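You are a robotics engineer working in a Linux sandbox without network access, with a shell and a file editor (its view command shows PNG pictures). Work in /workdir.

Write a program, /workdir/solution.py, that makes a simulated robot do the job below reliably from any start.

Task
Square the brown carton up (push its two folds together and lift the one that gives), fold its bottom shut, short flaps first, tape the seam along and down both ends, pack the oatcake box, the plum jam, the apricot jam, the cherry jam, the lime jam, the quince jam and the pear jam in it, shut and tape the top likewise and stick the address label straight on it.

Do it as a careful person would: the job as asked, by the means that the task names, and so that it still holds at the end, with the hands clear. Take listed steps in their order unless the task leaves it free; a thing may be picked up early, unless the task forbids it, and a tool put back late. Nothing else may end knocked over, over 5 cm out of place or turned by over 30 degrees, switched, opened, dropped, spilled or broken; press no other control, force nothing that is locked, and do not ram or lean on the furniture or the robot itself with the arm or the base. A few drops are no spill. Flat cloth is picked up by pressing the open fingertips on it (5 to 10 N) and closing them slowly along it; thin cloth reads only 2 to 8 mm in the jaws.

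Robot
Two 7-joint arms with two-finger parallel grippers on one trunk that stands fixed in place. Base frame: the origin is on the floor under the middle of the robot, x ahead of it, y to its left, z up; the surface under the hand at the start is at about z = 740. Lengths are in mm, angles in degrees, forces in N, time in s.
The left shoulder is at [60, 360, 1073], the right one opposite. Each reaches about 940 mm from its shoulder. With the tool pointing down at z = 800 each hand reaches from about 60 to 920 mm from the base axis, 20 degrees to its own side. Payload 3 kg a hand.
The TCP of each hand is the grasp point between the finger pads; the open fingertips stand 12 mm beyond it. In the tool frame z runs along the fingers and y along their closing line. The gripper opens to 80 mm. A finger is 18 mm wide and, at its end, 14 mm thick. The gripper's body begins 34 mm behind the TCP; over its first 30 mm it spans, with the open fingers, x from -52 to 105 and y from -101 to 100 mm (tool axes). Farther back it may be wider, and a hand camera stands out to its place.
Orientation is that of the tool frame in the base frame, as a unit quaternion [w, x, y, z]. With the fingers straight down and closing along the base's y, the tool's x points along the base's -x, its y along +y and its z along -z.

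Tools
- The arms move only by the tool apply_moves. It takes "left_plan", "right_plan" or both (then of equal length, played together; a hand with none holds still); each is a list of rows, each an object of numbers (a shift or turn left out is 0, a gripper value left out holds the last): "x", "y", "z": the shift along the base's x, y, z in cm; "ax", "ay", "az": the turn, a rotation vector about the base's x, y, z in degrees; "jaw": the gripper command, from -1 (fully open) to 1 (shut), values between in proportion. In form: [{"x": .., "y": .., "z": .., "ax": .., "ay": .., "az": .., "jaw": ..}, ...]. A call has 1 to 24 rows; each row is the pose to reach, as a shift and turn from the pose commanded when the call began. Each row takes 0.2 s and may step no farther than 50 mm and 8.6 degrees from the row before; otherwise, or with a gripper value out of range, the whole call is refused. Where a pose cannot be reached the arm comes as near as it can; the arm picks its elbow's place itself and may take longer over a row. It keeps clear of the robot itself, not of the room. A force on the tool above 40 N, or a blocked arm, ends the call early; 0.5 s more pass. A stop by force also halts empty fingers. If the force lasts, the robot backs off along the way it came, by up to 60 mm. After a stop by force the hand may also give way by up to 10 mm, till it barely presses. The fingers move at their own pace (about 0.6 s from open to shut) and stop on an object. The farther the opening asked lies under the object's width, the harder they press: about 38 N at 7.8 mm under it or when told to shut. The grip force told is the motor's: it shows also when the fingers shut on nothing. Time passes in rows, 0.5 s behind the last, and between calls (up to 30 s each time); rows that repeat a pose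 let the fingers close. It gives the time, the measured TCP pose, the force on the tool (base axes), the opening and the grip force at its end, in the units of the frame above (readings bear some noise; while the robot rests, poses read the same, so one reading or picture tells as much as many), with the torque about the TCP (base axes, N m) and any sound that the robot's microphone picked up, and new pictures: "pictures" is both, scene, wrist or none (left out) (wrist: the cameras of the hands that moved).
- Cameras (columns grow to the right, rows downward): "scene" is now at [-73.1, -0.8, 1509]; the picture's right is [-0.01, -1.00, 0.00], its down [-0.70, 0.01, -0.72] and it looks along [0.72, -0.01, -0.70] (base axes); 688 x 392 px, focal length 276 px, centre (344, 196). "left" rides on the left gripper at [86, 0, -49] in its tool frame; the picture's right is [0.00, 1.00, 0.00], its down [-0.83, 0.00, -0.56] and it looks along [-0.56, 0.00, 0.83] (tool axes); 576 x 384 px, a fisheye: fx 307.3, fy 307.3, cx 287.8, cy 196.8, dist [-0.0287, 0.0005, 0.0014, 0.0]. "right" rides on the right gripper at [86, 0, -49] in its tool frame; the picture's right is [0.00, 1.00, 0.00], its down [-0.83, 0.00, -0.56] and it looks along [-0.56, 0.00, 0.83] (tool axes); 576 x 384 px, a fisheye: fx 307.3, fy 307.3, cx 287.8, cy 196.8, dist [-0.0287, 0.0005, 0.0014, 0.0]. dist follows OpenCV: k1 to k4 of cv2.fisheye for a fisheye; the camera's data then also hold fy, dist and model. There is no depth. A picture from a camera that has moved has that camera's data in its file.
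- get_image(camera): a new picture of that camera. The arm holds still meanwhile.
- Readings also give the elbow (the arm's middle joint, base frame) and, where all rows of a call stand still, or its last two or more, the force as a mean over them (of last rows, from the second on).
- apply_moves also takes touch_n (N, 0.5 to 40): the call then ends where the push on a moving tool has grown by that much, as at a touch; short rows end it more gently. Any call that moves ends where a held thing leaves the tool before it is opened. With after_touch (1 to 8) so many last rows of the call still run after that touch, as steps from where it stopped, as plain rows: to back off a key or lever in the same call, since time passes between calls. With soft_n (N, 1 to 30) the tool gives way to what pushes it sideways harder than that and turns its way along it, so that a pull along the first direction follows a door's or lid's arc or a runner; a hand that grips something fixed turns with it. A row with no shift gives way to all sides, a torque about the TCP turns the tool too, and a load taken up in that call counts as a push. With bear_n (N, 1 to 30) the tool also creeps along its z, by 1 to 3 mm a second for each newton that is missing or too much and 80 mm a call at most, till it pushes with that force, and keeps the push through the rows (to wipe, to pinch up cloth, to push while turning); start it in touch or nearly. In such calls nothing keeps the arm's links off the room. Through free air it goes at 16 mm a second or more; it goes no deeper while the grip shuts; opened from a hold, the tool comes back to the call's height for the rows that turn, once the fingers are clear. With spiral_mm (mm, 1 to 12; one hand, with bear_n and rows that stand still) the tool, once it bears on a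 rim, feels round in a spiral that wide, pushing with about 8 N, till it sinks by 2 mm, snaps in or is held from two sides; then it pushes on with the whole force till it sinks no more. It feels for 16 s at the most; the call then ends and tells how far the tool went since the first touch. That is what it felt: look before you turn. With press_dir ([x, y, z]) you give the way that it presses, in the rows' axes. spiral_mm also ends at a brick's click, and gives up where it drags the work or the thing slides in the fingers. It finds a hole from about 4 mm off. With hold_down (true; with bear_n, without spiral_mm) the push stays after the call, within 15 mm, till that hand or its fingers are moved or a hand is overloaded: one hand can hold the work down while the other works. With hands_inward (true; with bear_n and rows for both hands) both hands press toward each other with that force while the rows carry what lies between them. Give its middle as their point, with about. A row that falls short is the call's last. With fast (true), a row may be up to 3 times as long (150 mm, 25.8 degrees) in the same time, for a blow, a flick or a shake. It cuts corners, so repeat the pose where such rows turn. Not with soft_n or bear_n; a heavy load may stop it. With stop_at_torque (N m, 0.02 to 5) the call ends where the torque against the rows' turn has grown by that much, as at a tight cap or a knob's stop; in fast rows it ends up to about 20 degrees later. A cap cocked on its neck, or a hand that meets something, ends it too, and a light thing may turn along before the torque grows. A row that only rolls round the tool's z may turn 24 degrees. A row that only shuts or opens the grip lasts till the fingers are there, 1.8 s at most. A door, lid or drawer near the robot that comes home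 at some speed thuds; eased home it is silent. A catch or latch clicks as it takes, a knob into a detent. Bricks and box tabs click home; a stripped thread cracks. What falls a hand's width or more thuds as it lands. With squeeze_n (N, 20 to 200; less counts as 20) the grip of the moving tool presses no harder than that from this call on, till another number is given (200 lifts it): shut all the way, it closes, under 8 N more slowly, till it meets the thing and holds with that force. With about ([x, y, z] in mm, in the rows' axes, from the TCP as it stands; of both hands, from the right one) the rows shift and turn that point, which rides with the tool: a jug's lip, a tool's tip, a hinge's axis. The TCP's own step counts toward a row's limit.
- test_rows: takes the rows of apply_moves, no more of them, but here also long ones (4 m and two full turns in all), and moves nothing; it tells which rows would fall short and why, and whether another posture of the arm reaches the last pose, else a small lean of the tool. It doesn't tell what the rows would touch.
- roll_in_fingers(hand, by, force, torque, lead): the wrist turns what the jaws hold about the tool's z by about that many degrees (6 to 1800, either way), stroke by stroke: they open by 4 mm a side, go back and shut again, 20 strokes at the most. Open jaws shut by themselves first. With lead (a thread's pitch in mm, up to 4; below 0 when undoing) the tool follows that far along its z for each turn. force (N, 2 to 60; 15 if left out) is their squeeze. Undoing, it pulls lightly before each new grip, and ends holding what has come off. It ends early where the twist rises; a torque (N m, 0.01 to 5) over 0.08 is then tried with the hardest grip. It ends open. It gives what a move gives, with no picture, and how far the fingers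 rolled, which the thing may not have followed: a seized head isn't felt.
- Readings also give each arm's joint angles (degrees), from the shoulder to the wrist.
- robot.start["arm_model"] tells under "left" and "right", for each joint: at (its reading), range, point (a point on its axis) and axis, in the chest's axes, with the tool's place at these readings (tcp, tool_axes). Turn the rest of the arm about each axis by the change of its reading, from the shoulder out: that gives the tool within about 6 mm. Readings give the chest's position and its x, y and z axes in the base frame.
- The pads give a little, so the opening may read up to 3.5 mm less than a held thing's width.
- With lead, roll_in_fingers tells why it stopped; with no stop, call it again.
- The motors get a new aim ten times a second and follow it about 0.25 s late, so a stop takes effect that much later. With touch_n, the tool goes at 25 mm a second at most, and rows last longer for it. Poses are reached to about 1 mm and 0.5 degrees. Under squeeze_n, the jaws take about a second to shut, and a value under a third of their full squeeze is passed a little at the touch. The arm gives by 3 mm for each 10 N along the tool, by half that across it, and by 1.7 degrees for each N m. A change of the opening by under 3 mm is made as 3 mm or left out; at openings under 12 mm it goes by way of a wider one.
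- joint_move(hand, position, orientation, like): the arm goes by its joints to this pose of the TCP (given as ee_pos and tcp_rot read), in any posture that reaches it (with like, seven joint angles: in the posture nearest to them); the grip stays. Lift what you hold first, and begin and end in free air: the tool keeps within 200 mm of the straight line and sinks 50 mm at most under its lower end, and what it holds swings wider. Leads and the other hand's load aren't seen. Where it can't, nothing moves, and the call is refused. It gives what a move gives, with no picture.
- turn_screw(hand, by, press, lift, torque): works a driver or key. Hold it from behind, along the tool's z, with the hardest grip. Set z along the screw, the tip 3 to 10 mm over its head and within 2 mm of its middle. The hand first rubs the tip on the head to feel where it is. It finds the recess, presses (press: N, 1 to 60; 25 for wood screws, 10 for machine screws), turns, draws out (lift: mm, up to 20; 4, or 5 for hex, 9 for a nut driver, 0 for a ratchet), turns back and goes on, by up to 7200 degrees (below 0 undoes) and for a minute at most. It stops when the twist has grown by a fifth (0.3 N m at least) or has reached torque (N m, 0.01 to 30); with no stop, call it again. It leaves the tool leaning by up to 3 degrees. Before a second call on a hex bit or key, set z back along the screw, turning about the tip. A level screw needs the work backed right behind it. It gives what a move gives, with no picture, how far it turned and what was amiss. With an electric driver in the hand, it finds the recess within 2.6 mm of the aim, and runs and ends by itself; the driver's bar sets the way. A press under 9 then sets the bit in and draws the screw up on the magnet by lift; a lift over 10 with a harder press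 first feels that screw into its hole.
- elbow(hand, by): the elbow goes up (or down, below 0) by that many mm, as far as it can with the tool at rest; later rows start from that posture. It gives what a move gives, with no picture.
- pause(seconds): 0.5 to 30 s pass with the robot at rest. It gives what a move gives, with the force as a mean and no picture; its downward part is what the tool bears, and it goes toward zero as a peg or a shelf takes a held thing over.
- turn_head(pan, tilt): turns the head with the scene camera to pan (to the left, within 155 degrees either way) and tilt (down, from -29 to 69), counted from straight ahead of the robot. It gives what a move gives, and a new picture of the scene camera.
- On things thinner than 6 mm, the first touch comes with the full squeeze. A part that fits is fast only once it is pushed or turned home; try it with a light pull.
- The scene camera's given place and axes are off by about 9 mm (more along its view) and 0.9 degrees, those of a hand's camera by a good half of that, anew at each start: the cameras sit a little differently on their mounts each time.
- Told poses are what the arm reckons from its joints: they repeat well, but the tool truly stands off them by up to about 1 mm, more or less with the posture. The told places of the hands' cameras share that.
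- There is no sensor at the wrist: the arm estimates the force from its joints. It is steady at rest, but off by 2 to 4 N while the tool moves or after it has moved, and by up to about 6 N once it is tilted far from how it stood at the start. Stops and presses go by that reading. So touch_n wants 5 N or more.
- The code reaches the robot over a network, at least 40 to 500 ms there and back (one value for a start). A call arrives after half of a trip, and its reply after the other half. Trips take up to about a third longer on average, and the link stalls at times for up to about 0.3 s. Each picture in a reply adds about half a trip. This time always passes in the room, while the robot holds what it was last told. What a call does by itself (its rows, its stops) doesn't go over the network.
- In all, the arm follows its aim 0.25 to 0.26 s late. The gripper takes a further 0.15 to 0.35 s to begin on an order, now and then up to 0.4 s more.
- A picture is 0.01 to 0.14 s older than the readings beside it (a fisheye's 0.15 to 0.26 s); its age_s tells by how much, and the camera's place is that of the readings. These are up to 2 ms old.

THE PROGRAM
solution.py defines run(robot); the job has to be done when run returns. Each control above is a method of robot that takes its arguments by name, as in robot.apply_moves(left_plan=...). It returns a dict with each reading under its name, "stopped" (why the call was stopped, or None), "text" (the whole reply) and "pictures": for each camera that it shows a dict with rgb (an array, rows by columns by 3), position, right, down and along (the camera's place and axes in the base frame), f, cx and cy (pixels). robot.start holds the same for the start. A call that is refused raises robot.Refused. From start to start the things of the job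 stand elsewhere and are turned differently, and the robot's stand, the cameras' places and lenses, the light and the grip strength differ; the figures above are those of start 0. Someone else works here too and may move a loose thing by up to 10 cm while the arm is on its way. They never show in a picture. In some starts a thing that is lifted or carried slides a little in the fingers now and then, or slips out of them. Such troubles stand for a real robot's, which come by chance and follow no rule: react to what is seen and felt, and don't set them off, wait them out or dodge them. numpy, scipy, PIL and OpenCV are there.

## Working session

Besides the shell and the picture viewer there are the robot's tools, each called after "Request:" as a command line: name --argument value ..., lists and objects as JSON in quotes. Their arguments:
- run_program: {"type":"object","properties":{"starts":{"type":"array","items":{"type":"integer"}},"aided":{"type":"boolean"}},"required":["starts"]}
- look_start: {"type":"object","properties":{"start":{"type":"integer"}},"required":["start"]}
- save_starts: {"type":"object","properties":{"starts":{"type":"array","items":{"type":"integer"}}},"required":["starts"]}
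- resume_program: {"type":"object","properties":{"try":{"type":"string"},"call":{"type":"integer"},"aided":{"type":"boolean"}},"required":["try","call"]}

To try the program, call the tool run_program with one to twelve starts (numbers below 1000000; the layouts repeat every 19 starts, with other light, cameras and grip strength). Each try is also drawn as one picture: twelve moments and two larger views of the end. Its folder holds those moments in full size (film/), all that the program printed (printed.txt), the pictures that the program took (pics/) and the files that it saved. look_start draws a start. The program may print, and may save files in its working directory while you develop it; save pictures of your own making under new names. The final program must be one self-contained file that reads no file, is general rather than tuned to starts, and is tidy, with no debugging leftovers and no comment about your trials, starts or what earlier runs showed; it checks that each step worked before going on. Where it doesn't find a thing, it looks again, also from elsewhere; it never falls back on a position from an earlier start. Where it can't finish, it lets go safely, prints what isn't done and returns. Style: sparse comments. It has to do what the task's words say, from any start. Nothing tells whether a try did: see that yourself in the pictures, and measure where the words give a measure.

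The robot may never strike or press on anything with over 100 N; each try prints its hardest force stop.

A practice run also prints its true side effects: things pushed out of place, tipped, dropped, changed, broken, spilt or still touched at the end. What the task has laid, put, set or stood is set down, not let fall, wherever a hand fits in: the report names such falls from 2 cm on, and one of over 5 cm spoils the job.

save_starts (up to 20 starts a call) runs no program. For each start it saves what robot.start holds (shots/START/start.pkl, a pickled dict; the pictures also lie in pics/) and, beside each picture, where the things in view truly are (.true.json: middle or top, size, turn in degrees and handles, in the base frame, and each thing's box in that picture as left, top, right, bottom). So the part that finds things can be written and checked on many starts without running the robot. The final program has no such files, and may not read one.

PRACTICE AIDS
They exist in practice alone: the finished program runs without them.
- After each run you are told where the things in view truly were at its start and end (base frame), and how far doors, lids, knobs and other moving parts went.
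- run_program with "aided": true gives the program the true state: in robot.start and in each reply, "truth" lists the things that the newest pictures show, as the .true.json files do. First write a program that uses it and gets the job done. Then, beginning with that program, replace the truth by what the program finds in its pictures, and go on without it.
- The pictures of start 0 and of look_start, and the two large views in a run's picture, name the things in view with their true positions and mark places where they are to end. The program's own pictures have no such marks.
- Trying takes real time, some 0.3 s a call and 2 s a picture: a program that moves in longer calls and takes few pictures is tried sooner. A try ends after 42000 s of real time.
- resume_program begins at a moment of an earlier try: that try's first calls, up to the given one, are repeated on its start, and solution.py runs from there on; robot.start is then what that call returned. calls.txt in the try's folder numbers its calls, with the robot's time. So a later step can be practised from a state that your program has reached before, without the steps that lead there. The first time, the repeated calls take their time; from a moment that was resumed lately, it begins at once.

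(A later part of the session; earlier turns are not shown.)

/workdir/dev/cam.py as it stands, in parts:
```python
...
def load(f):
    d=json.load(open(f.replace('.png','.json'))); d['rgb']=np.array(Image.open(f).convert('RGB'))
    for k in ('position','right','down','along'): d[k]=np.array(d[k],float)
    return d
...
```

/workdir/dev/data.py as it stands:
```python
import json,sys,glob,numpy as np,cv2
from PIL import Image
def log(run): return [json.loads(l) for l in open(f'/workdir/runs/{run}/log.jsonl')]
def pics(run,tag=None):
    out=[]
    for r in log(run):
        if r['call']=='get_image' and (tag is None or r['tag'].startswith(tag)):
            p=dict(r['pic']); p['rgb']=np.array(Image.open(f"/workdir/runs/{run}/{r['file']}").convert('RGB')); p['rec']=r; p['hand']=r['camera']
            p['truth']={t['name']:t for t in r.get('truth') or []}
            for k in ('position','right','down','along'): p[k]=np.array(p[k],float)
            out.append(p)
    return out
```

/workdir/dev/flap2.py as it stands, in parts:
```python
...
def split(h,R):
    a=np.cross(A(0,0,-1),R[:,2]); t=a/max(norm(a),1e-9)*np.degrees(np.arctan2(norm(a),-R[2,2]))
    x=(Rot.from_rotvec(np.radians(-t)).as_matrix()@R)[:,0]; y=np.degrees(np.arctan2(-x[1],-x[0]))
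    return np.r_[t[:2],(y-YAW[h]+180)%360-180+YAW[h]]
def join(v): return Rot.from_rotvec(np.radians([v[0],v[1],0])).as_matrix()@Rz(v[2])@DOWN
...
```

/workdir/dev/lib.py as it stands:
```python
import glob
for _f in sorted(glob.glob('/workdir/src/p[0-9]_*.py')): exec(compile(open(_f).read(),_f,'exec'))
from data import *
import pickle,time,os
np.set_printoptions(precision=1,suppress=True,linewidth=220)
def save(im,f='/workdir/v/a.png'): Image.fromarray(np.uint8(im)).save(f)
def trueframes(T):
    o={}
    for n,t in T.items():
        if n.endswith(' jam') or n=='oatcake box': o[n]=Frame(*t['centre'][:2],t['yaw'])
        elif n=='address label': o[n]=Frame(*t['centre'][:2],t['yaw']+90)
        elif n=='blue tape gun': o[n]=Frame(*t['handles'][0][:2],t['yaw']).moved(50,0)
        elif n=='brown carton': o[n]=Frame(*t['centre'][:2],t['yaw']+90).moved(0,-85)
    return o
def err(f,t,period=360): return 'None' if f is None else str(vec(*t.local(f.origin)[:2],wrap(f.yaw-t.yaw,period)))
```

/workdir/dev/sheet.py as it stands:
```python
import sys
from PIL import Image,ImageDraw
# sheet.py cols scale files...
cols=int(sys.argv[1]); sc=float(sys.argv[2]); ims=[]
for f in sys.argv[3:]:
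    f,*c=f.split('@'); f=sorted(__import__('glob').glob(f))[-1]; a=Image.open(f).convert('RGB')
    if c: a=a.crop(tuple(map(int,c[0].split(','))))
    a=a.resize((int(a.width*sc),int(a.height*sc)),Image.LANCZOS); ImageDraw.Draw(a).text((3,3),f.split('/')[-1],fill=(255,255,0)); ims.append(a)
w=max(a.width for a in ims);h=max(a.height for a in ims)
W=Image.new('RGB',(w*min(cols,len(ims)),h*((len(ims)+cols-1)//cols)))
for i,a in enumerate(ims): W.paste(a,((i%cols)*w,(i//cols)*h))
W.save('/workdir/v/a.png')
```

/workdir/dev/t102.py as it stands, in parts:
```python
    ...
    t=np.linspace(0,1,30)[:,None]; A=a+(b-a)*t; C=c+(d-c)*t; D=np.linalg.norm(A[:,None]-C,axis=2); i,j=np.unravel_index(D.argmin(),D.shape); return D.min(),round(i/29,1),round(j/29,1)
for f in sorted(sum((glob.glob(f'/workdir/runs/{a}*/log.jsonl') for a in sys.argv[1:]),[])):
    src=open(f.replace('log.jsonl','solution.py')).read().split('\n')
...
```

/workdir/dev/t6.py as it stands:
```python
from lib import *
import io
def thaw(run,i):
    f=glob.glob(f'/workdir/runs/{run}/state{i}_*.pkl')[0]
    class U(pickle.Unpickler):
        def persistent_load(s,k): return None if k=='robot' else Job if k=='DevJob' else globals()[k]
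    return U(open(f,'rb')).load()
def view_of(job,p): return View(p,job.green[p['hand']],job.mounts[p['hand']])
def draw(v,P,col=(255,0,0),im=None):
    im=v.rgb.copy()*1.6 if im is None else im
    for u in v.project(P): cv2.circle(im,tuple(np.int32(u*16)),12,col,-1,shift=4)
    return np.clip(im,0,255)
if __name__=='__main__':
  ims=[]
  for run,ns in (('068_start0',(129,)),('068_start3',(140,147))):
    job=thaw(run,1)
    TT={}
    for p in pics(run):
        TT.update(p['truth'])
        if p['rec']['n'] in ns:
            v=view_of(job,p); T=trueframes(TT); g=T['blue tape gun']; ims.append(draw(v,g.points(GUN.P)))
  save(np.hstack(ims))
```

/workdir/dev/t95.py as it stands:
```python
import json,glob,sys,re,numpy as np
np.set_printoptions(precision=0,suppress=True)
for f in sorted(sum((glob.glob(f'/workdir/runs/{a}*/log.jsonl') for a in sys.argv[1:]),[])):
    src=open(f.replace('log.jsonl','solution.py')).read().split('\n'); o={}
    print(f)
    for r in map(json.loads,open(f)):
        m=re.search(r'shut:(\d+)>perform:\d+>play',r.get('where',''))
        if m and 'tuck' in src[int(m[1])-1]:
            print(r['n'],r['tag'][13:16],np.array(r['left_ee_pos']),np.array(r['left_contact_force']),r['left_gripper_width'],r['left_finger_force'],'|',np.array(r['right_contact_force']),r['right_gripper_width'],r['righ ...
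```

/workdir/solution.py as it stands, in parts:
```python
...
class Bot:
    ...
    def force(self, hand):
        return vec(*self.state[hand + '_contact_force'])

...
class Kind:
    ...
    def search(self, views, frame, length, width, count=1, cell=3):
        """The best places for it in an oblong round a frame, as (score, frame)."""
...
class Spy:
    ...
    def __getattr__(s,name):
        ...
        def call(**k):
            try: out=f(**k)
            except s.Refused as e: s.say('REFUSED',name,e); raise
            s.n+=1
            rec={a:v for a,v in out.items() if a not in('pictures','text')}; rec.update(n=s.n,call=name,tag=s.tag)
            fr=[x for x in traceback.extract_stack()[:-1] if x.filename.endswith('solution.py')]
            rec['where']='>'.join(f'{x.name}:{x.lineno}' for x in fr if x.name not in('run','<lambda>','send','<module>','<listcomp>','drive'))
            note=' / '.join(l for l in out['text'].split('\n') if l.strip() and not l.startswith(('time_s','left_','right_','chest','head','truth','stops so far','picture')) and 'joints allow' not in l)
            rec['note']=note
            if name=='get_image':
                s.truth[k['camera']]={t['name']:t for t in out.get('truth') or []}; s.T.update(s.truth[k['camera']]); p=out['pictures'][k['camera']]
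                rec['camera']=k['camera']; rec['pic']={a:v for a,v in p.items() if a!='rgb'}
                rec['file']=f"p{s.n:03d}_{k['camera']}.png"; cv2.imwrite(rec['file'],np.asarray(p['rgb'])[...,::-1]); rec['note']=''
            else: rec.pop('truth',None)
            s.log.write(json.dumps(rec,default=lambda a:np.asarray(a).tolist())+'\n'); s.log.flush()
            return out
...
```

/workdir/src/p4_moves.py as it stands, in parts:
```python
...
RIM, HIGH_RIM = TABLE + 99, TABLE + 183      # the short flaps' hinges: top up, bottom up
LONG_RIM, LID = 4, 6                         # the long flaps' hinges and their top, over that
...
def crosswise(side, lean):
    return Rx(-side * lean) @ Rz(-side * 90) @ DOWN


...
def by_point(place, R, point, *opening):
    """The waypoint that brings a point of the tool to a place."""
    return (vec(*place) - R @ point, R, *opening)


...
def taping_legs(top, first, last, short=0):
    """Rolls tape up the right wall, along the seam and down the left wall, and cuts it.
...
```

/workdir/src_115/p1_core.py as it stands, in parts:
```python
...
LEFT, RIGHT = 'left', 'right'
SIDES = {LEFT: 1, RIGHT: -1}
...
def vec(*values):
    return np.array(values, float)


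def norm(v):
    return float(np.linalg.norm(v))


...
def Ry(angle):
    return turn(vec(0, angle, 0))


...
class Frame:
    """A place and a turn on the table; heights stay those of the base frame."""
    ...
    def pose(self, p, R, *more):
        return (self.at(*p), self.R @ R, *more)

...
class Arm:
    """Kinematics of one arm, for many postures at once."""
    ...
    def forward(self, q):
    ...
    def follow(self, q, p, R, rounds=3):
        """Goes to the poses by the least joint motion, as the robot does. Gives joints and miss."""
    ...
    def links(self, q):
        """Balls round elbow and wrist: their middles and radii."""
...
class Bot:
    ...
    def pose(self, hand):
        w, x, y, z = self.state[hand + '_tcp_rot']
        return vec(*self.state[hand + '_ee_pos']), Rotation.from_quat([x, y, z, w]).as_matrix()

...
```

View /workdir/runs/123_start133/film/11_1020s.png

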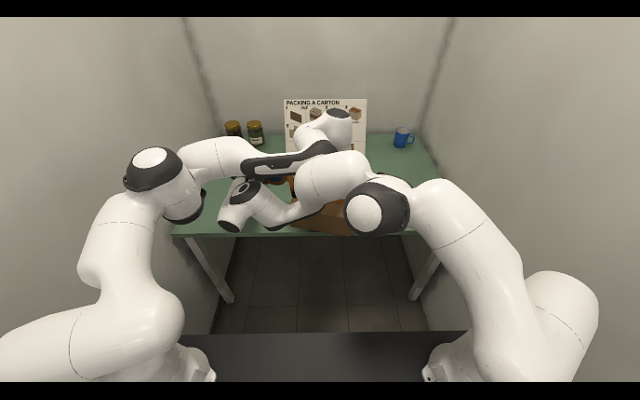

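```bash
cd /workdir/dev; cat > t103.py <<'E'
import json,glob,sys,re,numpy as np,pickle
from t6 import *
np.set_printoptions(precision=0,suppress=True,linewidth=220)
st=pickle.load(open('/workdir/shots/200/start.pkl','rb'))
arms={h:Arm(st['arm_model'][h],vec(*st['chest position'])) for h in SIDES}
def fore(h,Q):
    tcp,R,P,X=arms[h].forward(Q); B,_=arms[h].links(Q); t=np.linspace(0,1,25)[:,None]
    return B[:,1,None]+(P[:,4]-B[:,1])[:,None]*t
def posts(h,p,R,q0):
    a=arms[h]; q=q0+np.random.default_rng(0).uniform(-1,1,(400,7))*vec(50,30,60,10,60,20,30)
    q,miss=a.follow(np.clip(q,a.low,a.high),p,R,rounds=25); return q[miss<.5]
F=Frame(616,-24,-14); top=RIM+LID
gun=F.pose(*taping_legs(top,35,-66)[5][-1])
QR=posts(RIGHT,*gun[:2],vec(45,60,10,66,-120,70,-118)); QR=QR[np.argsort(QR[:,2])]
QR=np.array([QR[abs(QR[:,2]-a).argmin()] for a in (-30,-8,10,30)])
print(QR)
for name,y,lean,cant in [('now',-45,2,0),('y-20',-20,2,0),('y-70',-70,2,0),('lean10',-45,10,0),('lean18 y-70',-70,18,0),('lean18 y-90',-90,18,0),('lean-10',-45,-10,0),('cant6',-45,2,6),('cant12',-45,2,12)]:
    p,R=F.pose(*by_point((0,y,top-4),Ry(cant)@crosswise(1,lean),(9,0,12)))
    QL=posts(LEFT,p,R,vec(5,50,45,88,-35,56,-42)); QL=QL[np.argsort(QL[:,2])]
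    QL=np.array([QL[abs(QL[:,2]-a).argmin()] for a in (0,30,45,70,90)])
    D=np.linalg.norm(fore(LEFT,QL)[None,:,:,None]-fore(RIGHT,QR)[:,None,None],axis=-1).min((-1,-2))
    print(name.ljust(12),' | '.join(str(d) for d in D))
E
python3 t103.py
```

```text
[[  69.   68.  -30.   57.  -84.   56. -119.]
 [  58.   65.   -8.   58. -102.   65. -119.]
 [  49.   65.   10.   58. -116.   72. -121.]
 [  38.   68.   30.   60. -132.   79. -125.]]
now          [131. 139. 139. 120.  83.] | [106. 122. 126. 116.  84.] | [ 91. 111. 118. 114.  86.] | [ 81. 103. 111. 113.  90.]
y-20         [131. 139. 139. 123.  85.] | [108. 124. 128. 120.  86.] | [ 95. 114. 120. 118.  88.] | [ 86. 107. 115. 118.  92.]
y-70         [129. 139. 138. 118.  83.] | [102. 120. 124. 113.  83.] | [ 86. 107. 114. 109.  85.] | [ 76.  98. 107. 108.  88.]
lean10       [127. 133. 132. 114.  77.] | [104. 118. 121. 112.  78.] | [ 89. 107. 114. 111.  80.] | [ 80. 100. 109. 112.  84.]
lean18 y-70  [126. 127. 124. 103.  69.] | [102. 111. 114. 102.  69.] | [ 88. 100. 106. 102.  71.] | [ 78.  92. 101. 103.  74.]
lean18 y-90  [125. 128. 125. 102.  65.] | [ 99. 110. 113. 100.  65.] | [ 84.  98. 104.  99.  67.] | [ 73.  90.  98. 100.  70.]
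lean-10      [130. 143. 142. 122.  96.] | [103. 122. 126. 115.  93.] | [ 86. 110. 116. 110.  93.] | [ 76. 101. 109. 109.  94.]
cant6        [139. 148. 146. 125.  87.] | [115. 131. 134. 121.  88.] | [102. 121. 126. 120.  90.] | [ 94. 114. 121. 120.  95.]
cant12       [143. 153. 150. 126.  88.] | [120. 137. 139. 123.  89.] | [108. 128. 132. 122.  91.] | [102. 124. 129. 123.  96.]
```

```bash
cd /workdir/dev; python3 t95.py 123_start114 123_start134 123_start133 123_start135 123_start139 | cut -c1-150; python3 lg.py 123_start134 370 395 | cut -c1-200
```

```text
/workdir/runs/123_start114/log.jsonl
133 bot [566. 154. 981.] [3. 2. 1.] 80.0 0.0 | [-0.  2.  0.] 80.0 0.0 
134 bot [556.  88. 943.] [-0. -0. 13.] 79.5 0.1 | [ 1.  5. 11.] 79.5 0.0 
135 bot [585.  84. 959.] [-6.  6. 30.] 49.3 0.1 | [ 8.  3. 21.] 50.5 0.1 
136 bot [594.  83. 950.] [-2.  3. 11.] 20.6 3.5 | [ 3.  2. 10.] 20.3 4.4 stopped in row 14 (right hand): the held thing left the tool; the commanded p
137 bot [584.  84. 961.] [ 3. -1.  4.] 50.5 0.1 | [-1.  2.  5.] 51.0 0.0 
138 bot [591. 129. 982.] [ 1.  1. -0.] 50.8 0.1 | [0. 2. 2.] 51.3 0.1 
139 bot [ 595.  154. 1080.] [ 1.  1. -0.] 50.8 0.0 | [1. 3. 1.] 51.3 0.1 
147 bot [581. 158. 981.] [1. 2. 0.] 79.8 0.0 | [-0.  3.  1.] 80.0 0.0 
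148 bot [565.  96. 943.] [ 1.  2. 14.] 79.5 0.0 | [ 0.  0. 12.] 79.5 0.0 
149 bot [594.  88. 959.] [-2.  6. 25.] 48.7 0.1 | [ 6. -1. 22.] 49.0 0.1 
150 bot [601.  87. 945.] [-1.  5. 25.] 18.3 0.1 | [ 2. -0. 22.] 17.7 6.1 
151 bot [592.  88. 964.] [4. 1. 3.] 51.3 0.0 | [-1.  1.  5.] 51.3 0.2 
152 bot [604. 132. 984.] [ 2.  1. -0.] 51.3 0.1 | [1. 3. 1.] 51.6 0.0 
153 bot [ 610.  155. 1083.] [1. 1. 1.] 51.3 0.0 | [1. 3. 0.] 51.6 0.0 
409 top [579. 157. 897.] [2. 1. 1.] 79.8 0.2 | [0. 2. 1.] 80.0 0.1 
410 top [564.  93. 858.] [ 1.  1. 11.] 79.5 0.1 | [-1.  4. 11.] 80.0 0.1 
411 top [590.  88. 875.] [-14.   8.  31.] 48.7 0.0 | [10.  2. 21.] 50.5 0.0 
412 top [596.  87. 872.] [-3.  5.  8.] 36.8 0.0 | [3. 2. 8.] 29.3 2.5 stopped in row 7 (left hand): the force on the tool passed its limit at 55 N (th
/workdir/runs/123_start133/log.jsonl
128 bot [569. 152. 981.] [ 0. -1.  2.] 80.0 0.0 | [-1. -1. -1.] 80.0 0.0 
129 bot [558.  86. 943.] [-2. -3. 13.] 79.6 0.1 | [ 2.  1. 13.] 79.6 0.1 
130 bot [588.  82. 959.] [-6.  2. 26.] 48.8 0.0 | [10. -0. 22.] 49.2 0.1 
131 bot [594.  81. 945.] [-3. -2. 25.] 17.6 2.4 | [ 3. -3. 22.] 17.2 0.0 
132 bot [586.  83. 963.] [-0. -2.  3.] 50.8 0.1 | [-2. -3.  3.] 51.0 0.0 
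133 bot [593. 127. 984.] [ 0. -1.  1.] 51.2 0.1 | [-1. -2.  0.] 51.2 0.0 
134 bot [ 598.  152. 1082.] [ 0. -0.  1.] 51.2 0.1 | [-0. -1. -0.] 51.2 0.1 
373 top [574. 155. 897.] [-1.  0.  2.] 79.6 0.0 | [ 1. -2.  0.] 80.0 0.0 
374 top [560.  90. 858.] [-2. -3. 12.] 79.2 0.1 | [-3. -0. 12.] 80.0 0.1 
375 top [588.  85. 875.] [-14.   6.  27.] 48.2 0.1 | [ 9. -3. 22.] 49.2 0.1 
376 top [597.  83. 861.] [-1.  1. 25.] 18.0 6.2 | [ 3. -3. 19.] 17.6 0.4 
377 top [590.  85. 879.] [ 3. -1.  3.] 50.8 0.1 | [-0. -3.  4.] 50.8 0.0 
378 top [598. 129. 900.] [ 0. -0.  2.] 50.8 0.1 | [2. 0. 1.] 51.0 0.1 
379 top [603. 154. 998.] [-0. -2.  1.] 50.8 0.2 | [-1. -3. -1.] 51.0 0.1 
/workdir/runs/123_start134/log.jsonl
136 bot [569. 154. 981.] [1. 0. 2.] 79.8 0.1 | [0. 3. 0.] 80.0 0.0 
137 bot [558.  88. 942.] [-2. -0. 14.] 79.0 0.1 | [-1.  4. 10.] 79.5 0.0 
138 bot [587.  84. 959.] [-6.  1. 27.] 49.3 0.1 | [ 6.  2. 20.] 49.3 0.0 
139 bot [594.  83. 944.] [-3.  3. 27.] 17.9 3.3 | [ 3.  3. 16.] 17.8 0.7 
140 bot [586.  84. 963.] [0. 0. 5.] 50.6 0.0 | [-1.  5.  2.] 51.1 0.1 
141 bot [593. 129. 984.] [-0. -1.  3.] 50.9 0.0 | [1. 3. 1.] 51.6 0.1 
142 bot [ 598.  153. 1082.] [ 0. -0.  2.] 50.9 0.0 | [-0.  3. -2.] 51.6 0.0 
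379 top [582. 160. 897.] [ 0. -0.  2.] 79.6 0.0 | [ 0.  2. -1.] 80.0 0.0 
380 top [567.  95. 858.] [-1. -1. 11.] 79.1 0.1 | [2. 5. 8.] 79.8 0.0 
381 top [594.  88. 874.] [-11.   4.  27.] 48.1 0.1 | [ 6.  2. 19.] 48.7 0.1 
382 top [601.  87. 869.] [-3.  3.  8.] 26.9 1.5 | [2. 1. 6.] 25.5 0.2 stopped in row 10 (left hand): the force on the tool passed its limit at 49 N (t
393 top [606. 161. 897.] [-1. -1.  1.] 80.0 0.0 | [-0.  4. -2.] 79.9 0.1 
394 top [584. 101. 858.] [-2.  4. 14.] 78.8 0.1 | [-2.  0. 10.] 79.6 0.0 
395 top [611.  90. 874.] [-8.  8. 26.] 47.6 0.1 | [-0.  0. 21.] 48.4 0.0 
396 top [618.  88. 863.] [-3.  3. 13.] 18.1 6.2 | [-2.  2. 10.] 19.0 3.5 stopped in row 18 (right hand): the held thing left the tool; the commanded p
397 top [611.  89. 877.] [2. 0. 6.] 51.3 0.1 | [ 1. -2.  3.] 50.6 0.0 
398 top [626. 132. 898.] [ 2. -0.  2.] 51.6 0.0 | [-1.  2. -2.] 51.7 0.1 
399 top [635. 155. 995.] [0. 0. 2.] 51.6 0.1 | [-2.  3. -3.] 51.7 0.0 
/workdir/runs/123_start135/log.jsonl
137 bot [568. 151. 980.] [-1. -0. -1.] 79.8 0.1 | [2. 0. 1.] 80.0 0.0 
138 bot [556.  85. 942.] [-2. -3. 10.] 79.4 0.0 | [ 3.  2. 11.] 79.6 0.1 
139 bot [586.  81. 960.] [-8.  1. 28.] 49.6 0.0 | [ 8.  0. 20.] 49.2 0.1 
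140 bot [593.  80. 945.] [-3.  3. 23.] 17.2 1.0 | [ 3.  1. 20.] 17.6 1.6 
141 bot [584.  82. 963.] [ 1. -1.  3.] 50.8 0.0 | [-0. -0.  3.] 50.8 0.0 
142 bot [592. 126. 984.] [-0.  0. -1.] 51.2 0.0 | [3. 0. 1.] 51.0 0.0 
143 bot [ 596.  151. 1082.] [-2.  1. -1.] 51.2 0.1 | [1. 2. 0.] 51.0 0.1 
368 top [582. 156. 897.] [-2.  0. -1.] 79.6 0.1 | [ 4. -1.  0.] 80.0 0.2 
369 top [566.  92. 858.] [-6. -1.  9.] 78.8 0.1 | [ 1.  1. 10.] 79.6 0.1 
370 top [594.  86. 875.] [-18.   4.  26.] 48.8 0.1 | [12. -2. 22.] 49.8 0.1 
371 top [603.  84. 861.] [-6.  2. 23.] 18.2 6.3 | [ 2. -1. 21.] 17.6 0.9 
372 top [595.  87. 879.] [ 2. -1.  3.] 51.6 0.1 | [ 0. -1.  4.] 51.2 0.1 
373 top [605. 130. 900.] [-2. -1. -1.] 51.6 0.2 | [ 1. -1. -0.] 51.2 0.1 
374 top [611. 154. 998.] [-4. -0. -1.] 51.6 0.1 | [ 2. -1.  0.] 51.2 0.0 
/workdir/runs/123_start139/log.jsonl
134 bot [573. 149. 981.] [ 2. -1.  2.] 79.6 0.1 | [-2. -0. -2.] 80.0 0.0 
135 bot [563.  84. 942.] [ 1. -2. 10.] 79.2 0.0 | [-3.  0.  8.] 79.6 0.1 
136 bot [591.  80. 959.] [-7. -1. 27.] 48.0 0.0 | [ 6.  0. 16.] 48.8 0.0 
137 bot [598.  79. 944.] [-4. -2. 24.] 18.0 2.3 | [ 1. -2. 15.] 17.6 0.5 
138 bot [590.  81. 963.] [ 1. -3.  4.] 51.2 0.2 | [-3. -0. -0.] 50.8 0.0 
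139 bot [598. 125. 985.] [ 1. -2.  2.] 51.6 0.0 | [-2.  0. -3.] 51.2 0.1 
140 bot [ 602.  150. 1082.] [ 0. -2.  2.] 51.6 0.1 | [-2. -1. -3.] 51.2 0.1 
381 top [582. 156. 896.] [ 1. -2.  2.] 80.0 0.0 | [-4. -1. -2.] 80.0 0.0 
382 top [568.  91. 858.] [ 1. -5. 14.] 79.2 0.0 | [-2.  2.  6.] 79.2 0.0 
383 top [596.  85. 874.] [-10.   2.  27.] 47.6 0.1 | [ 1. -1. 18.] 48.8 0.1 
384 top [604.  84. 862.] [-4.  1. 12.] 18.4 3.0 | [-1. -3.  5.] 19.2 3.5 stopped in row 18 (right hand): the held thing left the tool; the commanded p
385 top [597.  85. 878.] [ 3. -5.  7.] 51.2 0.1 | [ 1. -1.  1.] 50.0 0.0 
386 top [605. 130. 898.] [ 1. -4.  3.] 51.6 0.1 | [-3. -1. -2.] 51.2 0.0 
387 top [611. 154. 996.] [-0. -3.  3.] 51.6 0.2 | [-1.  1. -2.] 51.2 0.0 
370 apply shut:1753>perform:1668>play:239 l[667 129 892]F[1 0 2]w80 r[591 -180 893]F[1 1 2]w80 
371 apply shut:1753>perform:1668>play:239 l[660 100 838]F[-1 -3 6]w80 r[598 -151 839]F[2 5 4]w80 
372 apply shut:1753>perform:1668>play:239 l[671 148 978]F[1 0 0]w80 r[585 -199 978]F[-1 2 0]w80 
373 apply travel:2058>travel:785>play:239 l[679 220 1035]F[2 2 1]w80 r[559 -266 1035]F[1 3 -3]w80 
374 pause inspect:1357>look:1263>rest:259 l[678 220 1035]F[2 1 1]w80 r[559 -266 1035]F[0 3 -2]w80 
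375 get_i shut:1741>inspect:1357>look:1264  
376 get_i shut:1741>inspect:1357>look:1264  
376 CARTON top 2 guess (618.6, -23.1, -13.8) [50, 50, -16, -18] got (618.4, -22.2, -13.7) [42, 42, -16, -18] 0.7 true (618.0, -23.5, -13.8) [44, 44, -18, -17] [89.9]
377 apply travel:2058>travel:785>play:239 l[629 191 1035]F[0 0 1]w80 r[614 -234 1035]F[1 2 0]w80 
378 apply travel:2058>travel:785>play:239 l[584 164 1035]F[1 0 3]w80 r[653 -209 1036]F[1 3 0]w80 
379 apply shut:1750>perform:1668>play:239 l[582 160 897]F[0 0 2]w80 r[654 -204 898]F[0 2 -1]w80 
380 apply shut:1750>perform:1668>play:239 l[567 95 858]F[-1 -1 11]w79 r[670 -139 859]F[2 5 8]w80 
381 apply shut:1750>perform:1668>play:239 l[594 88 874]F[-11 4 27]w48 r[643 -133 876]F[6 2 19]w49 
382 apply shut:1750>perform:1668>play:239 l[601 87 869]F[-3 3 8]w27 r[639 -133 870]F[2 1 6]w26 row 10 (left hand): passed its limit at 49 N 
383 apply back_out:1661>shift:269>play:239 l[604 97 892]F[0 1 1]w18 r[636 -142 893]F[1 3 -2]w18 
384 apply back_out:1661>shift:269>play:239 l[609 116 906]F[0 -1 0]w18 r[631 -161 907]F[-2 3 -2]w18 
385 apply back_out:1661>shift:269>play:239 l[609 117 1006]F[0 -1 1]w18 r[630 -162 1007]F[-1 3 -2]w18 
386 apply travel:2058>travel:785>play:239 l[646 172 1018]F[2 0 1]w80 r[577 -238 1022]F[-1 4 0]w80 
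387 apply travel:2058>travel:785>play:239 l[678 221 1028]F[1 0 1]w80 r[559 -264 1028]F[-1 2 -2]w80 
388 pause inspect:1357>look:1263>rest:259 l[678 221 1028]F[1 0 1]w80 r[559 -264 1028]F[-1 2 -2]w80 
389 get_i shut:1741>inspect:1357>look:1264  
390 get_i shut:1741>inspect:1357>look:1264  
390 CARTON top 2 guess (618.4, -22.2, -13.7) [85, 85, 33, 33] got (619.5, -24.2, -20.7) [82, 82, 18, 22] 0.77 true (619.0, -24.5, -20.1) [83, 84, 18, 22] [89.9]
391 apply travel:2058>travel:785>play:239 l[640 192 1032]F[0 1 0]w80 r[598 -236 1031]F[0 1 -1]w80 
392 apply travel:2058>travel:785>play:239 l[608 165 1034]F[0 0 2]w80 r[631 -214 1035]F[0 2 -1]w80 
393 apply shut:1750>perform:1668>play:239 l[606 161 897]F[-1 -1 1]w80 r[632 -209 897]F[0 4 -2]w80 
394 apply shut:1750>perform:1668>play:239 l[584 101 858]F[-2 4 14]w79 r[655 -149 860]F[-2 0 10]w80 
395 apply shut:1750>perform:1668>play:239 l[611 90 874]F[-8 8 26]w48 r[629 -139 876]F[0 0 21]w48 
```

```bash
cd /workdir; python3 dev/sheet.py 2 1 "runs/123_start114/p40[56]*" "runs/123_start114/p41[45]*"
```

```text
(no output)
```

View /workdir/v/a.png

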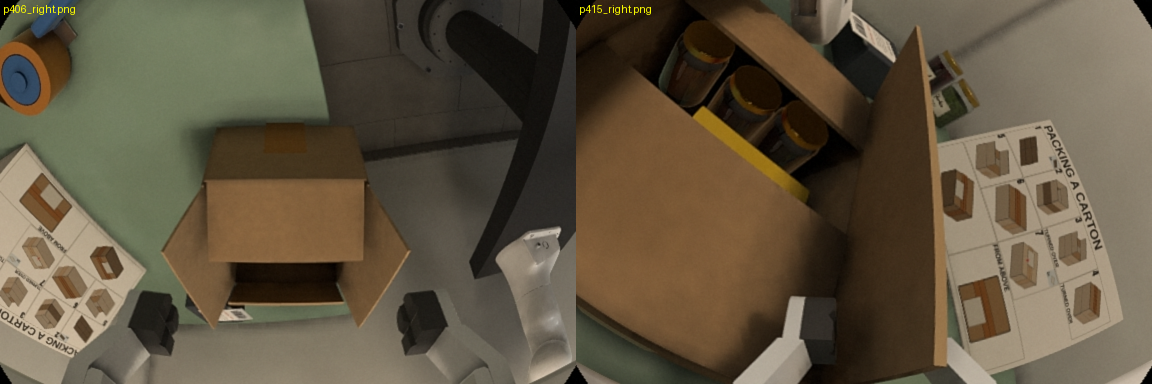

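```bash
cd /workdir/dev; cat > t104.py <<'E'
import json,glob,sys,re,numpy as np
np.set_printoptions(precision=0,suppress=True)
for f in sorted(sum((glob.glob(f'/workdir/runs/{a}*/log.jsonl') for a in sys.argv[1:]),[])):
    src=open(f.replace('log.jsonl','solution.py')).read().split('\n'); last=None; tuck=[]
    for r in map(json.loads,open(f)):
        m=re.search(r'shut:(\d+)>perform:\d+>play',r.get('where',''))
        if m and 'tuck' in src[int(m[1])-1]: tuck.append(r)
        if r['call']=='say' and r['text'].startswith('CARTON') and 'true' in r['text']:
            t=r['text'].split('true')[1]; v=[float(x) for x in re.findall(r'-?\d+\.?\d*',t)]
            g=[float(x) for x in re.findall(r'-?\d+\.?\d*',r['text'].split('got')[1])]
            if len(tuck)>3:
                F=lambda i,h:np.array(tuck[i][h+'_contact_force'])
                print(f.split('/')[3].ljust(14),tuck[0]['tag'][13:16],'yaw',last[2],'d',np.array(v[:3])-last[:3],'err',(np.array(lg[:3])-last[:3]).round(1),'after',v[3:7],F(2,'left'),F(2,'right'),F(3,'left'),F(3,'right'),'STOP'*('limit' in (tuck[3]['stopped'] or '')),'slip'*('left the' in (tuck[3]['stopped'] or '')))
            last=np.array(v); lg=g; tuck=[]
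E
python3 t104.py 123 116 110 105 | sort -k2,2 -s | cut -c1-190
```

```text
110_start74    bot yaw -9.9 d [ 1.  0. -2.] err [-2.  2. -0.] after [85.0, 85.0, 32.0, 32.0] [-11.   4.  22.] [ 6. -1. 23.] [-2. -0. 20.] [-2. -1. 22.]  
110_start76    bot yaw -10.7 d [ 3. -2. -2.] err [-1. -0.  0.] after [85.0, 85.0, 30.0, 30.0] [-2.  1. 24.] [ 8. -2. 20.] [-0.  2.  9.] [ 2. -2.  9.]  slip
110_start77    bot yaw -10.4 d [-2.  0. -1.] err [-0. -1.  0.] after [85.0, 85.0, 31.0, 31.0] [-5.  2. 28.] [10. -1. 22.] [ 1.  1. 25.] [ 6. -1. 22.]  
110_start78    bot yaw -9.7 d [ 2.  0. -3.] err [-0.  2.  0.] after [85.0, 85.0, 31.0, 31.0] [-8.  3. 22.] [15. -2. 21.] [-6.  0. 20.] [ 6. -3. 20.]  
110_start79    bot yaw -10.4 d [ 2.  0. -3.] err [-0.  1.  0.] after [85.0, 85.0, 31.0, 31.0] [-10.   6.  20.] [ 8.  0. 19.] [-8.  4. 18.] [ 4. -1. 18.]  
110_start80    bot yaw -9.9 d [ 0. -0. -3.] err [-1. -1.  0.] after [85.0, 85.0, 29.0, 29.0] [-5. -1. 21.] [ 4.  5. 22.] [-4. -3.  8.] [ 2.  2. 10.]  slip
110_start82    bot yaw -9.9 d [ 1.  0. -2.] err [ 0.  1. -0.] after [86.0, 86.0, 32.0, 32.0] [-8.  2. 25.] [ 0. -1. 16.] [-2.  1. 28.] [-3. -2. 15.]  
110_start83    bot yaw -9.9 d [ 1. -0. -0.] err [-1. -1.  0.] after [85.0, 85.0, 32.0, 32.0] [-5.  0. 23.] [ 8.  2. 20.] [-1.  2. 22.] [ 1.  2. 19.]  
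110_start84    bot yaw -10.4 d [-1.  0. -2.] err [-1. -1.  0.] after [85.0, 85.0, 30.0, 30.0] [-11.   3.  25.] [ 4. -1. 18.] [-9.  4.  9.] [-1. -2.  6.]  slip
110_start87    bot yaw -7.3 d [ 6. -2. -3.] err [-2.  1.  0.] after [86.0, 85.0, 32.0, 22.0] [-12.  -2.  14.] [ 6.  1. 16.] [-7. -0. 19.] [ 3.  1. 13.]  
110_start87    bot yaw -10.4 d [ 2. -0. -1.] err [-1. -1. -0.] after [86.0, 86.0, 34.0, 32.0] [-8.  1. 13.] [ 5. -3. 13.] [-4. -3. 13.] [-0. -1. 18.]  
110_start91    bot yaw -10.2 d [ 1.  0. -3.] err [-1.  0.  0.] after [84.0, 84.0, 25.0, 23.0] [-6.  4. 22.] [ 7.  4. 19.] [-2.  4. 10.] [ 2.  1. 10.]  slip
105_start53    top yaw -13.5 d [ 0.  0. -1.] err [-0.  1. -1.] after [86.0, 86.0, 32.0, 33.0] [-16.  -0.  25.] [ 9. -2. 27.] [-4. -4. 25.] [ 3. -2. 23.]  
110_start74    top yaw -14.5 d [-0. -0. -0.] err [-1.  0. -1.] after [86.0, 86.0, 34.0, 34.0] [-16.   9.  25.] [ 7. -3. 22.] [-3.  3. 25.] [ 2. -4. 22.]  
110_start76    top yaw -13.1 d [ 1.  0. -0.] err [-0. -0.  1.] after [85.0, 86.0, 31.0, 32.0] [-10.   6.  28.] [11. -2. 19.] [ 1.  0. 24.] [ 4. -0. 18.]  
110_start77    top yaw -13.8 d [0. 0. 0.] err [-1. -0.  0.] after [85.0, 85.0, 31.0, 31.0] [-8.  3. 25.] [ 9. -2. 22.] [-2.  4.  9.] [ 5. -2. 12.]  slip
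110_start78    top yaw -13.5 d [ 0.  0. -1.] err [ 2.  1. -0.] after [86.0, 86.0, 32.0, 34.0] [-16.   5.  22.] [13. -4. 22.] [-5.  1. 19.] [ 8. -6. 18.]  
110_start79    top yaw -12.0 d [ 2. -1. -2.] err [1. 0. 0.] after [86.0, 86.0, 32.0, 33.0] [-17.   8.  23.] [12. -1. 17.] [-9.  4. 19.] [ 5. -2. 15.]  
110_start80    top yaw -13.1 d [ 0.  0. -0.] err [-0.  0.  0.] after [85.0, 85.0, 30.0, 31.0] [-11.  -2.  22.] [ 6.  1. 20.] [-5. -1. 10.] [ 0.  1. 12.]  slip
110_start82    top yaw -13.3 d [ 0.  0. -0.] err [ 1.  0. -0.] after [86.0, 86.0, 32.0, 33.0] [-12.   3.  26.] [ 3. -2. 16.] [-4.  1. 28.] [-5. -2. 15.]  
110_start83    top yaw -13.1 d [0. 0. 0.] err [-0. -1.  1.] after [85.0, 85.0, 31.0, 31.0] [-9.  2. 23.] [ 6.  1. 21.] [-4.  1.  9.] [2. 0. 9.]  slip
110_start84    top yaw -13.1 d [-0.  0. -0.] err [-1. -1.  0.] after [86.0, 86.0, 32.0, 32.0] [-18.   7.  26.] [ 5. -2. 17.] [-6.  3. 24.] [ 0. -1. 17.]  
116_start110   bot yaw -10.4 d [ 0.  0. -6.] err [ 1.  0. -0.] after [84.0, 84.0, 26.0, 26.0] [-12.   3.  20.] [ 8. -0. 20.] [-4.  2.  9.] [1. 1. 5.]  slip
116_start114   bot yaw -9.9 d [ 4.  0. -2.] err [-1.  0.  0.] after [85.0, 85.0, 31.0, 31.0] [-6.  5. 31.] [ 6.  3. 24.] [-1.  3. 25.] [ 4.  2. 21.]  
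116_start115   bot yaw -10.4 d [ 4. -2. -3.] err [-0. -1.  0.] after [85.0, 85.0, 32.0, 31.0] [-5.  0. 26.] [ 5.  4. 22.] [-3. -1. 24.] [ 2.  2. 20.]  
116_start116   bot yaw -9.9 d [ 1. -0. -2.] err [-1.  1. -0.] after [86.0, 86.0, 33.0, 33.0] [-6. -0. 28.] [ 6.  1. 25.] [-1.  1. 24.] [ 3.  0. 23.]  
116_start117   bot yaw -10.7 d [ 2. -0. -2.] err [ 0. -0. -0.] after [85.0, 85.0, 31.0, 31.0] [-4. -0. 31.] [ 6.  4. 24.] [-1. -2. 14.] [ 1.  2. 10.]  slip
116_start121   bot yaw -10.2 d [ 0.  0. -1.] err [-0.  1.  0.] after [85.0, 85.0, 30.0, 30.0] [-4.  4. 23.] [ 6. -2. 23.] [-1.  4. 10.] [ 2. -3.  8.]  slip
116_start122   bot yaw -10.2 d [ 0.  0. -3.] err [-1.  1.  0.] after [85.0, 84.0, 27.0, 26.0] [-8.  3. 26.] [ 8. -2. 22.] [-5.  2.  8.] [5. 0. 9.]  slip
116_start125   bot yaw -7.1 d [ 2.  0. -0.] err [ 1. -1.  0.] after [86.0, 86.0, 32.0, 32.0] [-8.  0. 21.] [ 7.  1. 21.] [-2. -1. 19.] [ 0.  0. 21.]  
116_start126   bot yaw -9.4 d [ 2.  0. -2.] err [-0.  2.  0.] after [85.0, 85.0, 31.0, 30.0] [-8.  4. 22.] [10.  0. 18.] [-1.  3. 20.] [ 2.  2. 17.]  
116_start129   bot yaw -9.9 d [ 5. -0. -6.] err [-1. -1. -0.] after [86.0, 85.0, 30.0, 25.0] [-4.  3. 22.] [ 7.  0. 19.] [-4.  3.  9.] [ 4. -2.  5.]  slip
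116_start130   bot yaw -10.4 d [ 2.  0. -2.] err [-1.  3. -0.] after [85.0, 85.0, 32.0, 32.0] [-4.  6. 27.] [ 7.  0. 21.] [ 1.  5. 25.] [ 2.  2. 18.]  
123_start114   bot yaw -9.9 d [-4. -1. -5.] err [-1. -0.  0.] after [84.0, 84.0, 23.0, 24.0] [-6.  6. 30.] [ 8.  3. 21.] [-2.  3. 11.] [ 3.  2. 10.]  slip
123_start114   bot yaw -14.5 d [ 2.  0. -0.] err [-0.  1. -1.] after [86.0, 86.0, 34.0, 34.0] [-2.  6. 25.] [ 6. -1. 22.] [-1.  5. 25.] [ 2. -0. 22.]  
123_start122   bot yaw -10.2 d [ 4. -1. -3.] err [-1.  1. -0.] after [86.0, 85.0, 32.0, 30.0] [-6.  3. 25.] [ 8.  0. 21.] [-6.  1. 25.] [ 7.  2. 18.]  
123_start125   bot yaw -6.8 d [-0.  0. -1.] err [1. 0. 1.] after [85.0, 85.0, 30.0, 30.0] [-8. -2. 21.] [ 8.  0. 19.] [-7. -0.  8.] [ 4. -2. 12.]  slip
123_start127   bot yaw -10.4 d [ 2. -0. -1.] err [0. 2. 0.] after [85.0, 85.0, 32.0, 32.0] [-9.  1. 22.] [ 8.  1. 22.] [-4.  2. 23.] [ 4. -0. 20.]  
123_start131   bot yaw -9.9 d [-0.  0. -1.] err [2. 0. 0.] after [85.0, 85.0, 30.0, 30.0] [-8.  5. 25.] [ 7.  1. 25.] [-3.  4. 11.] [ 3. -2. 11.]  slip
123_start132   bot yaw -10.4 d [ 0. -0. -1.] err [-1.  1.  0.] after [85.0, 85.0, 32.0, 32.0] [-6. -1. 26.] [ 5.  1. 24.] [-5. -2. 26.] [ 1. -0. 20.]  
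123_start133   bot yaw -10.2 d [ 2. -1. -2.] err [-0. -1.  0.] after [85.0, 85.0, 31.0, 31.0] [-6.  2. 26.] [10. -0. 22.] [-3. -2. 25.] [ 3. -3. 22.]  
123_start134   bot yaw -9.9 d [ 2. -1. -1.] err [ 0. -1.  0.] after [85.0, 85.0, 32.0, 32.0] [-6.  1. 27.] [ 6.  2. 20.] [-3.  3. 27.] [ 3.  3. 16.]  
123_start135   bot yaw -10.2 d [ 2. -1. -2.] err [-2. -2.  0.] after [85.0, 85.0, 31.0, 31.0] [-8.  1. 28.] [ 8.  0. 20.] [-3.  3. 23.] [ 3.  1. 20.]  
123_start136   bot yaw -9.7 d [ 2.  0. -1.] err [-2.  1. -0.] after [86.0, 86.0, 32.0, 32.0] [-6.  0. 27.] [ 8. -2. 20.] [-1. -1. 24.] [ 2. -2. 19.]  
123_start137   bot yaw -10.2 d [ 2. -0. -2.] err [-1.  1.  0.] after [85.0, 85.0, 31.0, 30.0] [-4.  7. 20.] [ 7.  1. 19.] [-1.  3. 22.] [ 2.  0. 19.]  
123_start139   bot yaw -9.9 d [ 2. -0. -2.] err [ 0. -0.  0.] after [85.0, 85.0, 31.0, 31.0] [-7. -1. 27.] [ 6.  0. 16.] [-4. -2. 24.] [ 1. -2. 15.]  
116_start110   top yaw -13.2 d [ 0. -0. -1.] err [1. 0. 0.] after [86.0, 86.0, 32.0, 33.0] [-14.   5.  24.] [ 9. -2. 20.] [-4.  0. 20.] [-0. -0. 21.]  
116_start115   top yaw -13.1 d [ 0.  0. -0.] err [ 0. -1.  0.] after [86.0, 86.0, 33.0, 34.0] [-15.   4.  30.] [ 8.  2. 21.] [-4.  0. 24.] [-0.  3. 20.]  
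116_start116   top yaw -16.9 d [0. 0. 0.] err [-1.  2. -1.] after [86.0, 86.0, 33.0, 34.0] [-12.   4.  23.] [ 9.  1. 24.] [ 0.  1. 22.] [ 4.  1. 22.]  
116_start117   top yaw -13.3 d [ 0.  0. -0.] err [ 1. -0.  0.] after [86.0, 86.0, 32.0, 34.0] [-12.   3.  33.] [ 7.  2. 22.] [-1. -1. 31.] [-0.  3. 20.]  
116_start121   top yaw -13.3 d [0. 0. 0.] err [-1.  2.  0.] after [85.0, 85.0, 30.0, 32.0] [-9.  6. 24.] [ 7. -4. 22.] [-3.  4.  9.] [ 2. -2.  7.]  slip
116_start126   top yaw -13.1 d [ 0.  0. -0.] err [-1.  0. -1.] after [86.0, 86.0, 32.0, 34.0] [-16.  10.  25.] [ 8.  1. 12.] [-2.  3. 24.] [ 2.  1. 13.]  
116_start129   top yaw -14.9 d [ 3. -1. -3.] err [ 0.  0. -0.] after [86.0, 86.0, 34.0, 34.0] [-11.   6.  26.] [13. -3. 19.] [-2.  2. 23.] [ 3. -1. 18.]  
116_start130   top yaw -13.8 d [ 0.  0. -0.] err [-1.  1. -0.] after [86.0, 86.0, 32.0, 34.0] [-12.  11.  29.] [ 8. -1. 19.] [-1.  6. 27.] [ 2. -2. 19.]  
123_start122   top yaw -16.2 d [0. 0. 0.] err [-1.  1. -0.] after [86.0, 86.0, 34.0, 35.0] [-13.   7.  26.] [ 9. -4. 21.] [-6.  6. 12.] [-0.  1.  8.]  slip
123_start125   top yaw -9.4 d [ 0. -0. -1.] err [-0. -0.  0.] after [85.0, 86.0, 31.0, 32.0] [-10.   2.  23.] [ 5. -4. 20.] [-8.  1.  9.] [-1. -2. 11.]  slip
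123_start127   top yaw -13.8 d [ 0.  0. -0.] err [ 2.  2. -0.] after [86.0, 86.0, 32.0, 33.0] [-15.   6.  26.] [11. -1. 20.] [-3.  5. 24.] [ 5. -4. 20.]  
123_start132   top yaw -13.3 d [ 0.  0. -0.] err [-0.  1.  0.] after [86.0, 86.0, 33.0, 34.0] [-13.   3.  27.] [ 4. -2. 20.] [-4. -1. 26.] [ 1. -4. 21.]  
123_start133   top yaw -12.6 d [ 0. -0. -0.] err [-1. -1.  0.] after [86.0, 86.0, 32.0, 33.0] [-14.   6.  27.] [ 9. -3. 22.] [-1.  1. 25.] [ 3. -3. 19.]  
123_start134   top yaw -13.8 d [ 1. -1. -6.] err [0. 1. 0.] after [83.0, 84.0, 18.0, 22.0] [-11.   4.  27.] [ 6.  2. 19.] [-3.  3.  8.] [2. 1. 6.] STOP 
123_start134   top yaw -20.1 d [ 0.  0. -0.] err [ 0.  0. -1.] after [86.0, 86.0, 32.0, 34.0] [-8.  8. 26.] [-0.  0. 21.] [-3.  3. 13.] [-2.  2. 10.]  slip
123_start135   top yaw -14.0 d [ 0. -0. -0.] err [-0. -0. -0.] after [86.0, 86.0, 32.0, 33.0] [-18.   4.  26.] [12. -2. 22.] [-6.  2. 23.] [ 2. -1. 21.]  
123_start136   top yaw -14.3 d [ 0.  0. -0.] err [-1.  1. -1.] after [86.0, 86.0, 33.0, 35.0] [-12.   3.  25.] [ 8. -3. 20.] [ 1.  1. 24.] [-1. -2. 19.]  
123_start137   top yaw -14.4 d [ 0.  0. -0.] err [0. 0. 0.] after [85.0, 86.0, 31.0, 32.0] [-11.  10.  18.] [ 7. -2. 21.] [-2.  7.  4.] [ 1. -2.  8.]  slip
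123_start139   top yaw -13.2 d [0. 0. 0.] err [0. 1. 1.] after [85.0, 86.0, 31.0, 32.0] [-10.   2.  27.] [ 1. -1. 18.] [-4.  1. 12.] [-1. -3.  5.]  slip
```

```bash
cd /workdir/dev; cat t97.py; cat lib.py | head -50; python3 lg.py 123_start131 345 356 | cut -c1-220; python3 lg.py 123_start131 'pear' | cut -c1-200; cd ..; python3 dev/sheet.py 3 0.9 "runs/123_start131/p00*" "runs/123_start131/p01*left*"  "runs/123_start131/p354*"
```

```text
from t6 import *
run='116_start125'
job=thaw(run,5); bot=job.bot
L=[r for r in log(run) if 'right_ee_pos' in r]; rs={r['n']:r for r in L}
for r in L:
    if 240<r['n']<257: print(r['n'],r['where'][-60:],np.array(r['right_ee_pos']),np.array(r['right_joint angles']))
n=[r['n'] for r in L if 'get_ready' in r['where'] and 'travel' in r['where'] and r['n']<256][-1]
bot.state=rs[n]; bot.aim={h:bot.pose(h) for h in SIDES}; h=RIGHT
bot.things.remove(job.gun)
job.carton.frame=frame=Frame(676.5,-43.4,-7.1)
def path(leans): return [GUN_HANGS] + [frame.pose(*w) for w in sum(taping_legs(HIGH_RIM + LID, *leans), [])]
for leans in (50,-75),(50,-66),(40,-66),(25,-66),(18,-66):
    print(leans,bot.trace(h,bot.joints(h)[None],densify(path(leans)))[1], bot.trace(h,bot.postures(h,*GUN_HANGS),densify(path(leans)))[1].max())
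q=bot.joints(h)[None]
for w in densify(path((50,-75)))[:22]:
    q,m=bot.trace(h,q,[w]); P,r=bot.arms[h].links(q); g=(bot.gap(P)-r)[0]; print(w[0].round(),q[0].round(),m.round(),g.round())
print(bot.arms[h].low,bot.arms[h].high)
import glob
for _f in sorted(glob.glob('/workdir/src/p[0-9]_*.py')): exec(compile(open(_f).read(),_f,'exec'))
from data import *
import pickle,time,os
np.set_printoptions(precision=1,suppress=True,linewidth=220)
def save(im,f='/workdir/v/a.png'): Image.fromarray(np.uint8(im)).save(f)
def trueframes(T):
    o={}
    for n,t in T.items():
        if n.endswith(' jam') or n=='oatcake box': o[n]=Frame(*t['centre'][:2],t['yaw'])
        elif n=='address label': o[n]=Frame(*t['centre'][:2],t['yaw']+90)
        elif n=='blue tape gun': o[n]=Frame(*t['handles'][0][:2],t['yaw']).moved(50,0)
        elif n=='brown carton': o[n]=Frame(*t['centre'][:2],t['yaw']+90).moved(0,-85)
    return o
def err(f,t,period=360): return 'None' if f is None else str(vec(*t.local(f.origin)[:2],wrap(f.yaw-t.yaw,period)))
345 apply stow:1861>put:1433>play:239 l[679 216 1030]F[1 1 0]w80 r[571 -86 884]F[0 2 -2]w50 
346 apply put:1434>feel:279>play:239 l[679 216 1030]F[1 1 0]w80 r[571 -86 815]F[0 2 -2]w50 
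347 apply let_go:1443>grip:273>play:239 l[679 216 1030]F[0 0 0]w80 r[571 -86 815]F[0 2 -1]w57 
348 apply let_go:1446>shift:269>play:239 l[679 216 1029]F[1 0 0]w80 r[570 -86 845]F[-2 1 1]w57 
349 apply let_go:1447>shift:269>play:239 l[679 216 1030]F[0 -1 1]w80 r[570 -86 1010]F[-1 0 -1]w57 
350 apply travel:2058>travel:785>play:239 l[679 216 1030]F[0 0 0]w80 r[570 -186 1021]F[-1 2 0]w80 
351 apply travel:2058>travel:785>play:239 l[679 216 1030]F[-1 -1 1]w80 r[568 -272 1030]F[0 0 -1]w80 
352 apply travel:2058>travel:785>play:239 l[679 216 1030]F[0 0 2]w80 r[805 -253 845]F[0 0 1]w80 
353 pause pick:1400>look:1263>rest:259 l[679 216 1030]F[0 0 2]w80 r[805 -253 846]F[0 0 1]w80 
354 get_i fetch:1593>pick:1400>look:1264  
354 REFIND pear jam True  moved 97.7 err [-2.2 -0.7  0. ]
355 apply travel:2058>travel:785>play:239 l[679 216 1030]F[1 -1 1]w80 r[560 -300 1080]F[-2 1 0]w80 
356 apply travel:2058>travel:785>play:239 l[679 216 1030]F[1 -1 1]w80 r[560 -300 1080]F[-2 1 0]w80 
356 FAIL pack:1847><genexpr>:1847>handle:1492><lambda>:1847>stow:1852>fetch:1595>require:31 Trouble('the pear jam is out of reach')
20 THINGS [('oatca', 714, 481, 71), ('label', 1083, 120, -39), ('tape ', 802, -395, 27), ('flat ', 685, 36, 6), ('plum ', 615, 304, 0), ('quinc', 614, -434, 0), ('lime ', 599, -222, 0), ('cherr', 705,
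59 refind pear jam True  moved 0.4 err [-0.9  1.3  0. ]
354 REFIND pear jam True  moved 97.7 err [-2.2 -0.7  0. ]
356 FAIL pack:1847><genexpr>:1847>handle:1492><lambda>:1847>stow:1852>fetch:1595>require:31 Trouble('the pear jam is out of reach')
```

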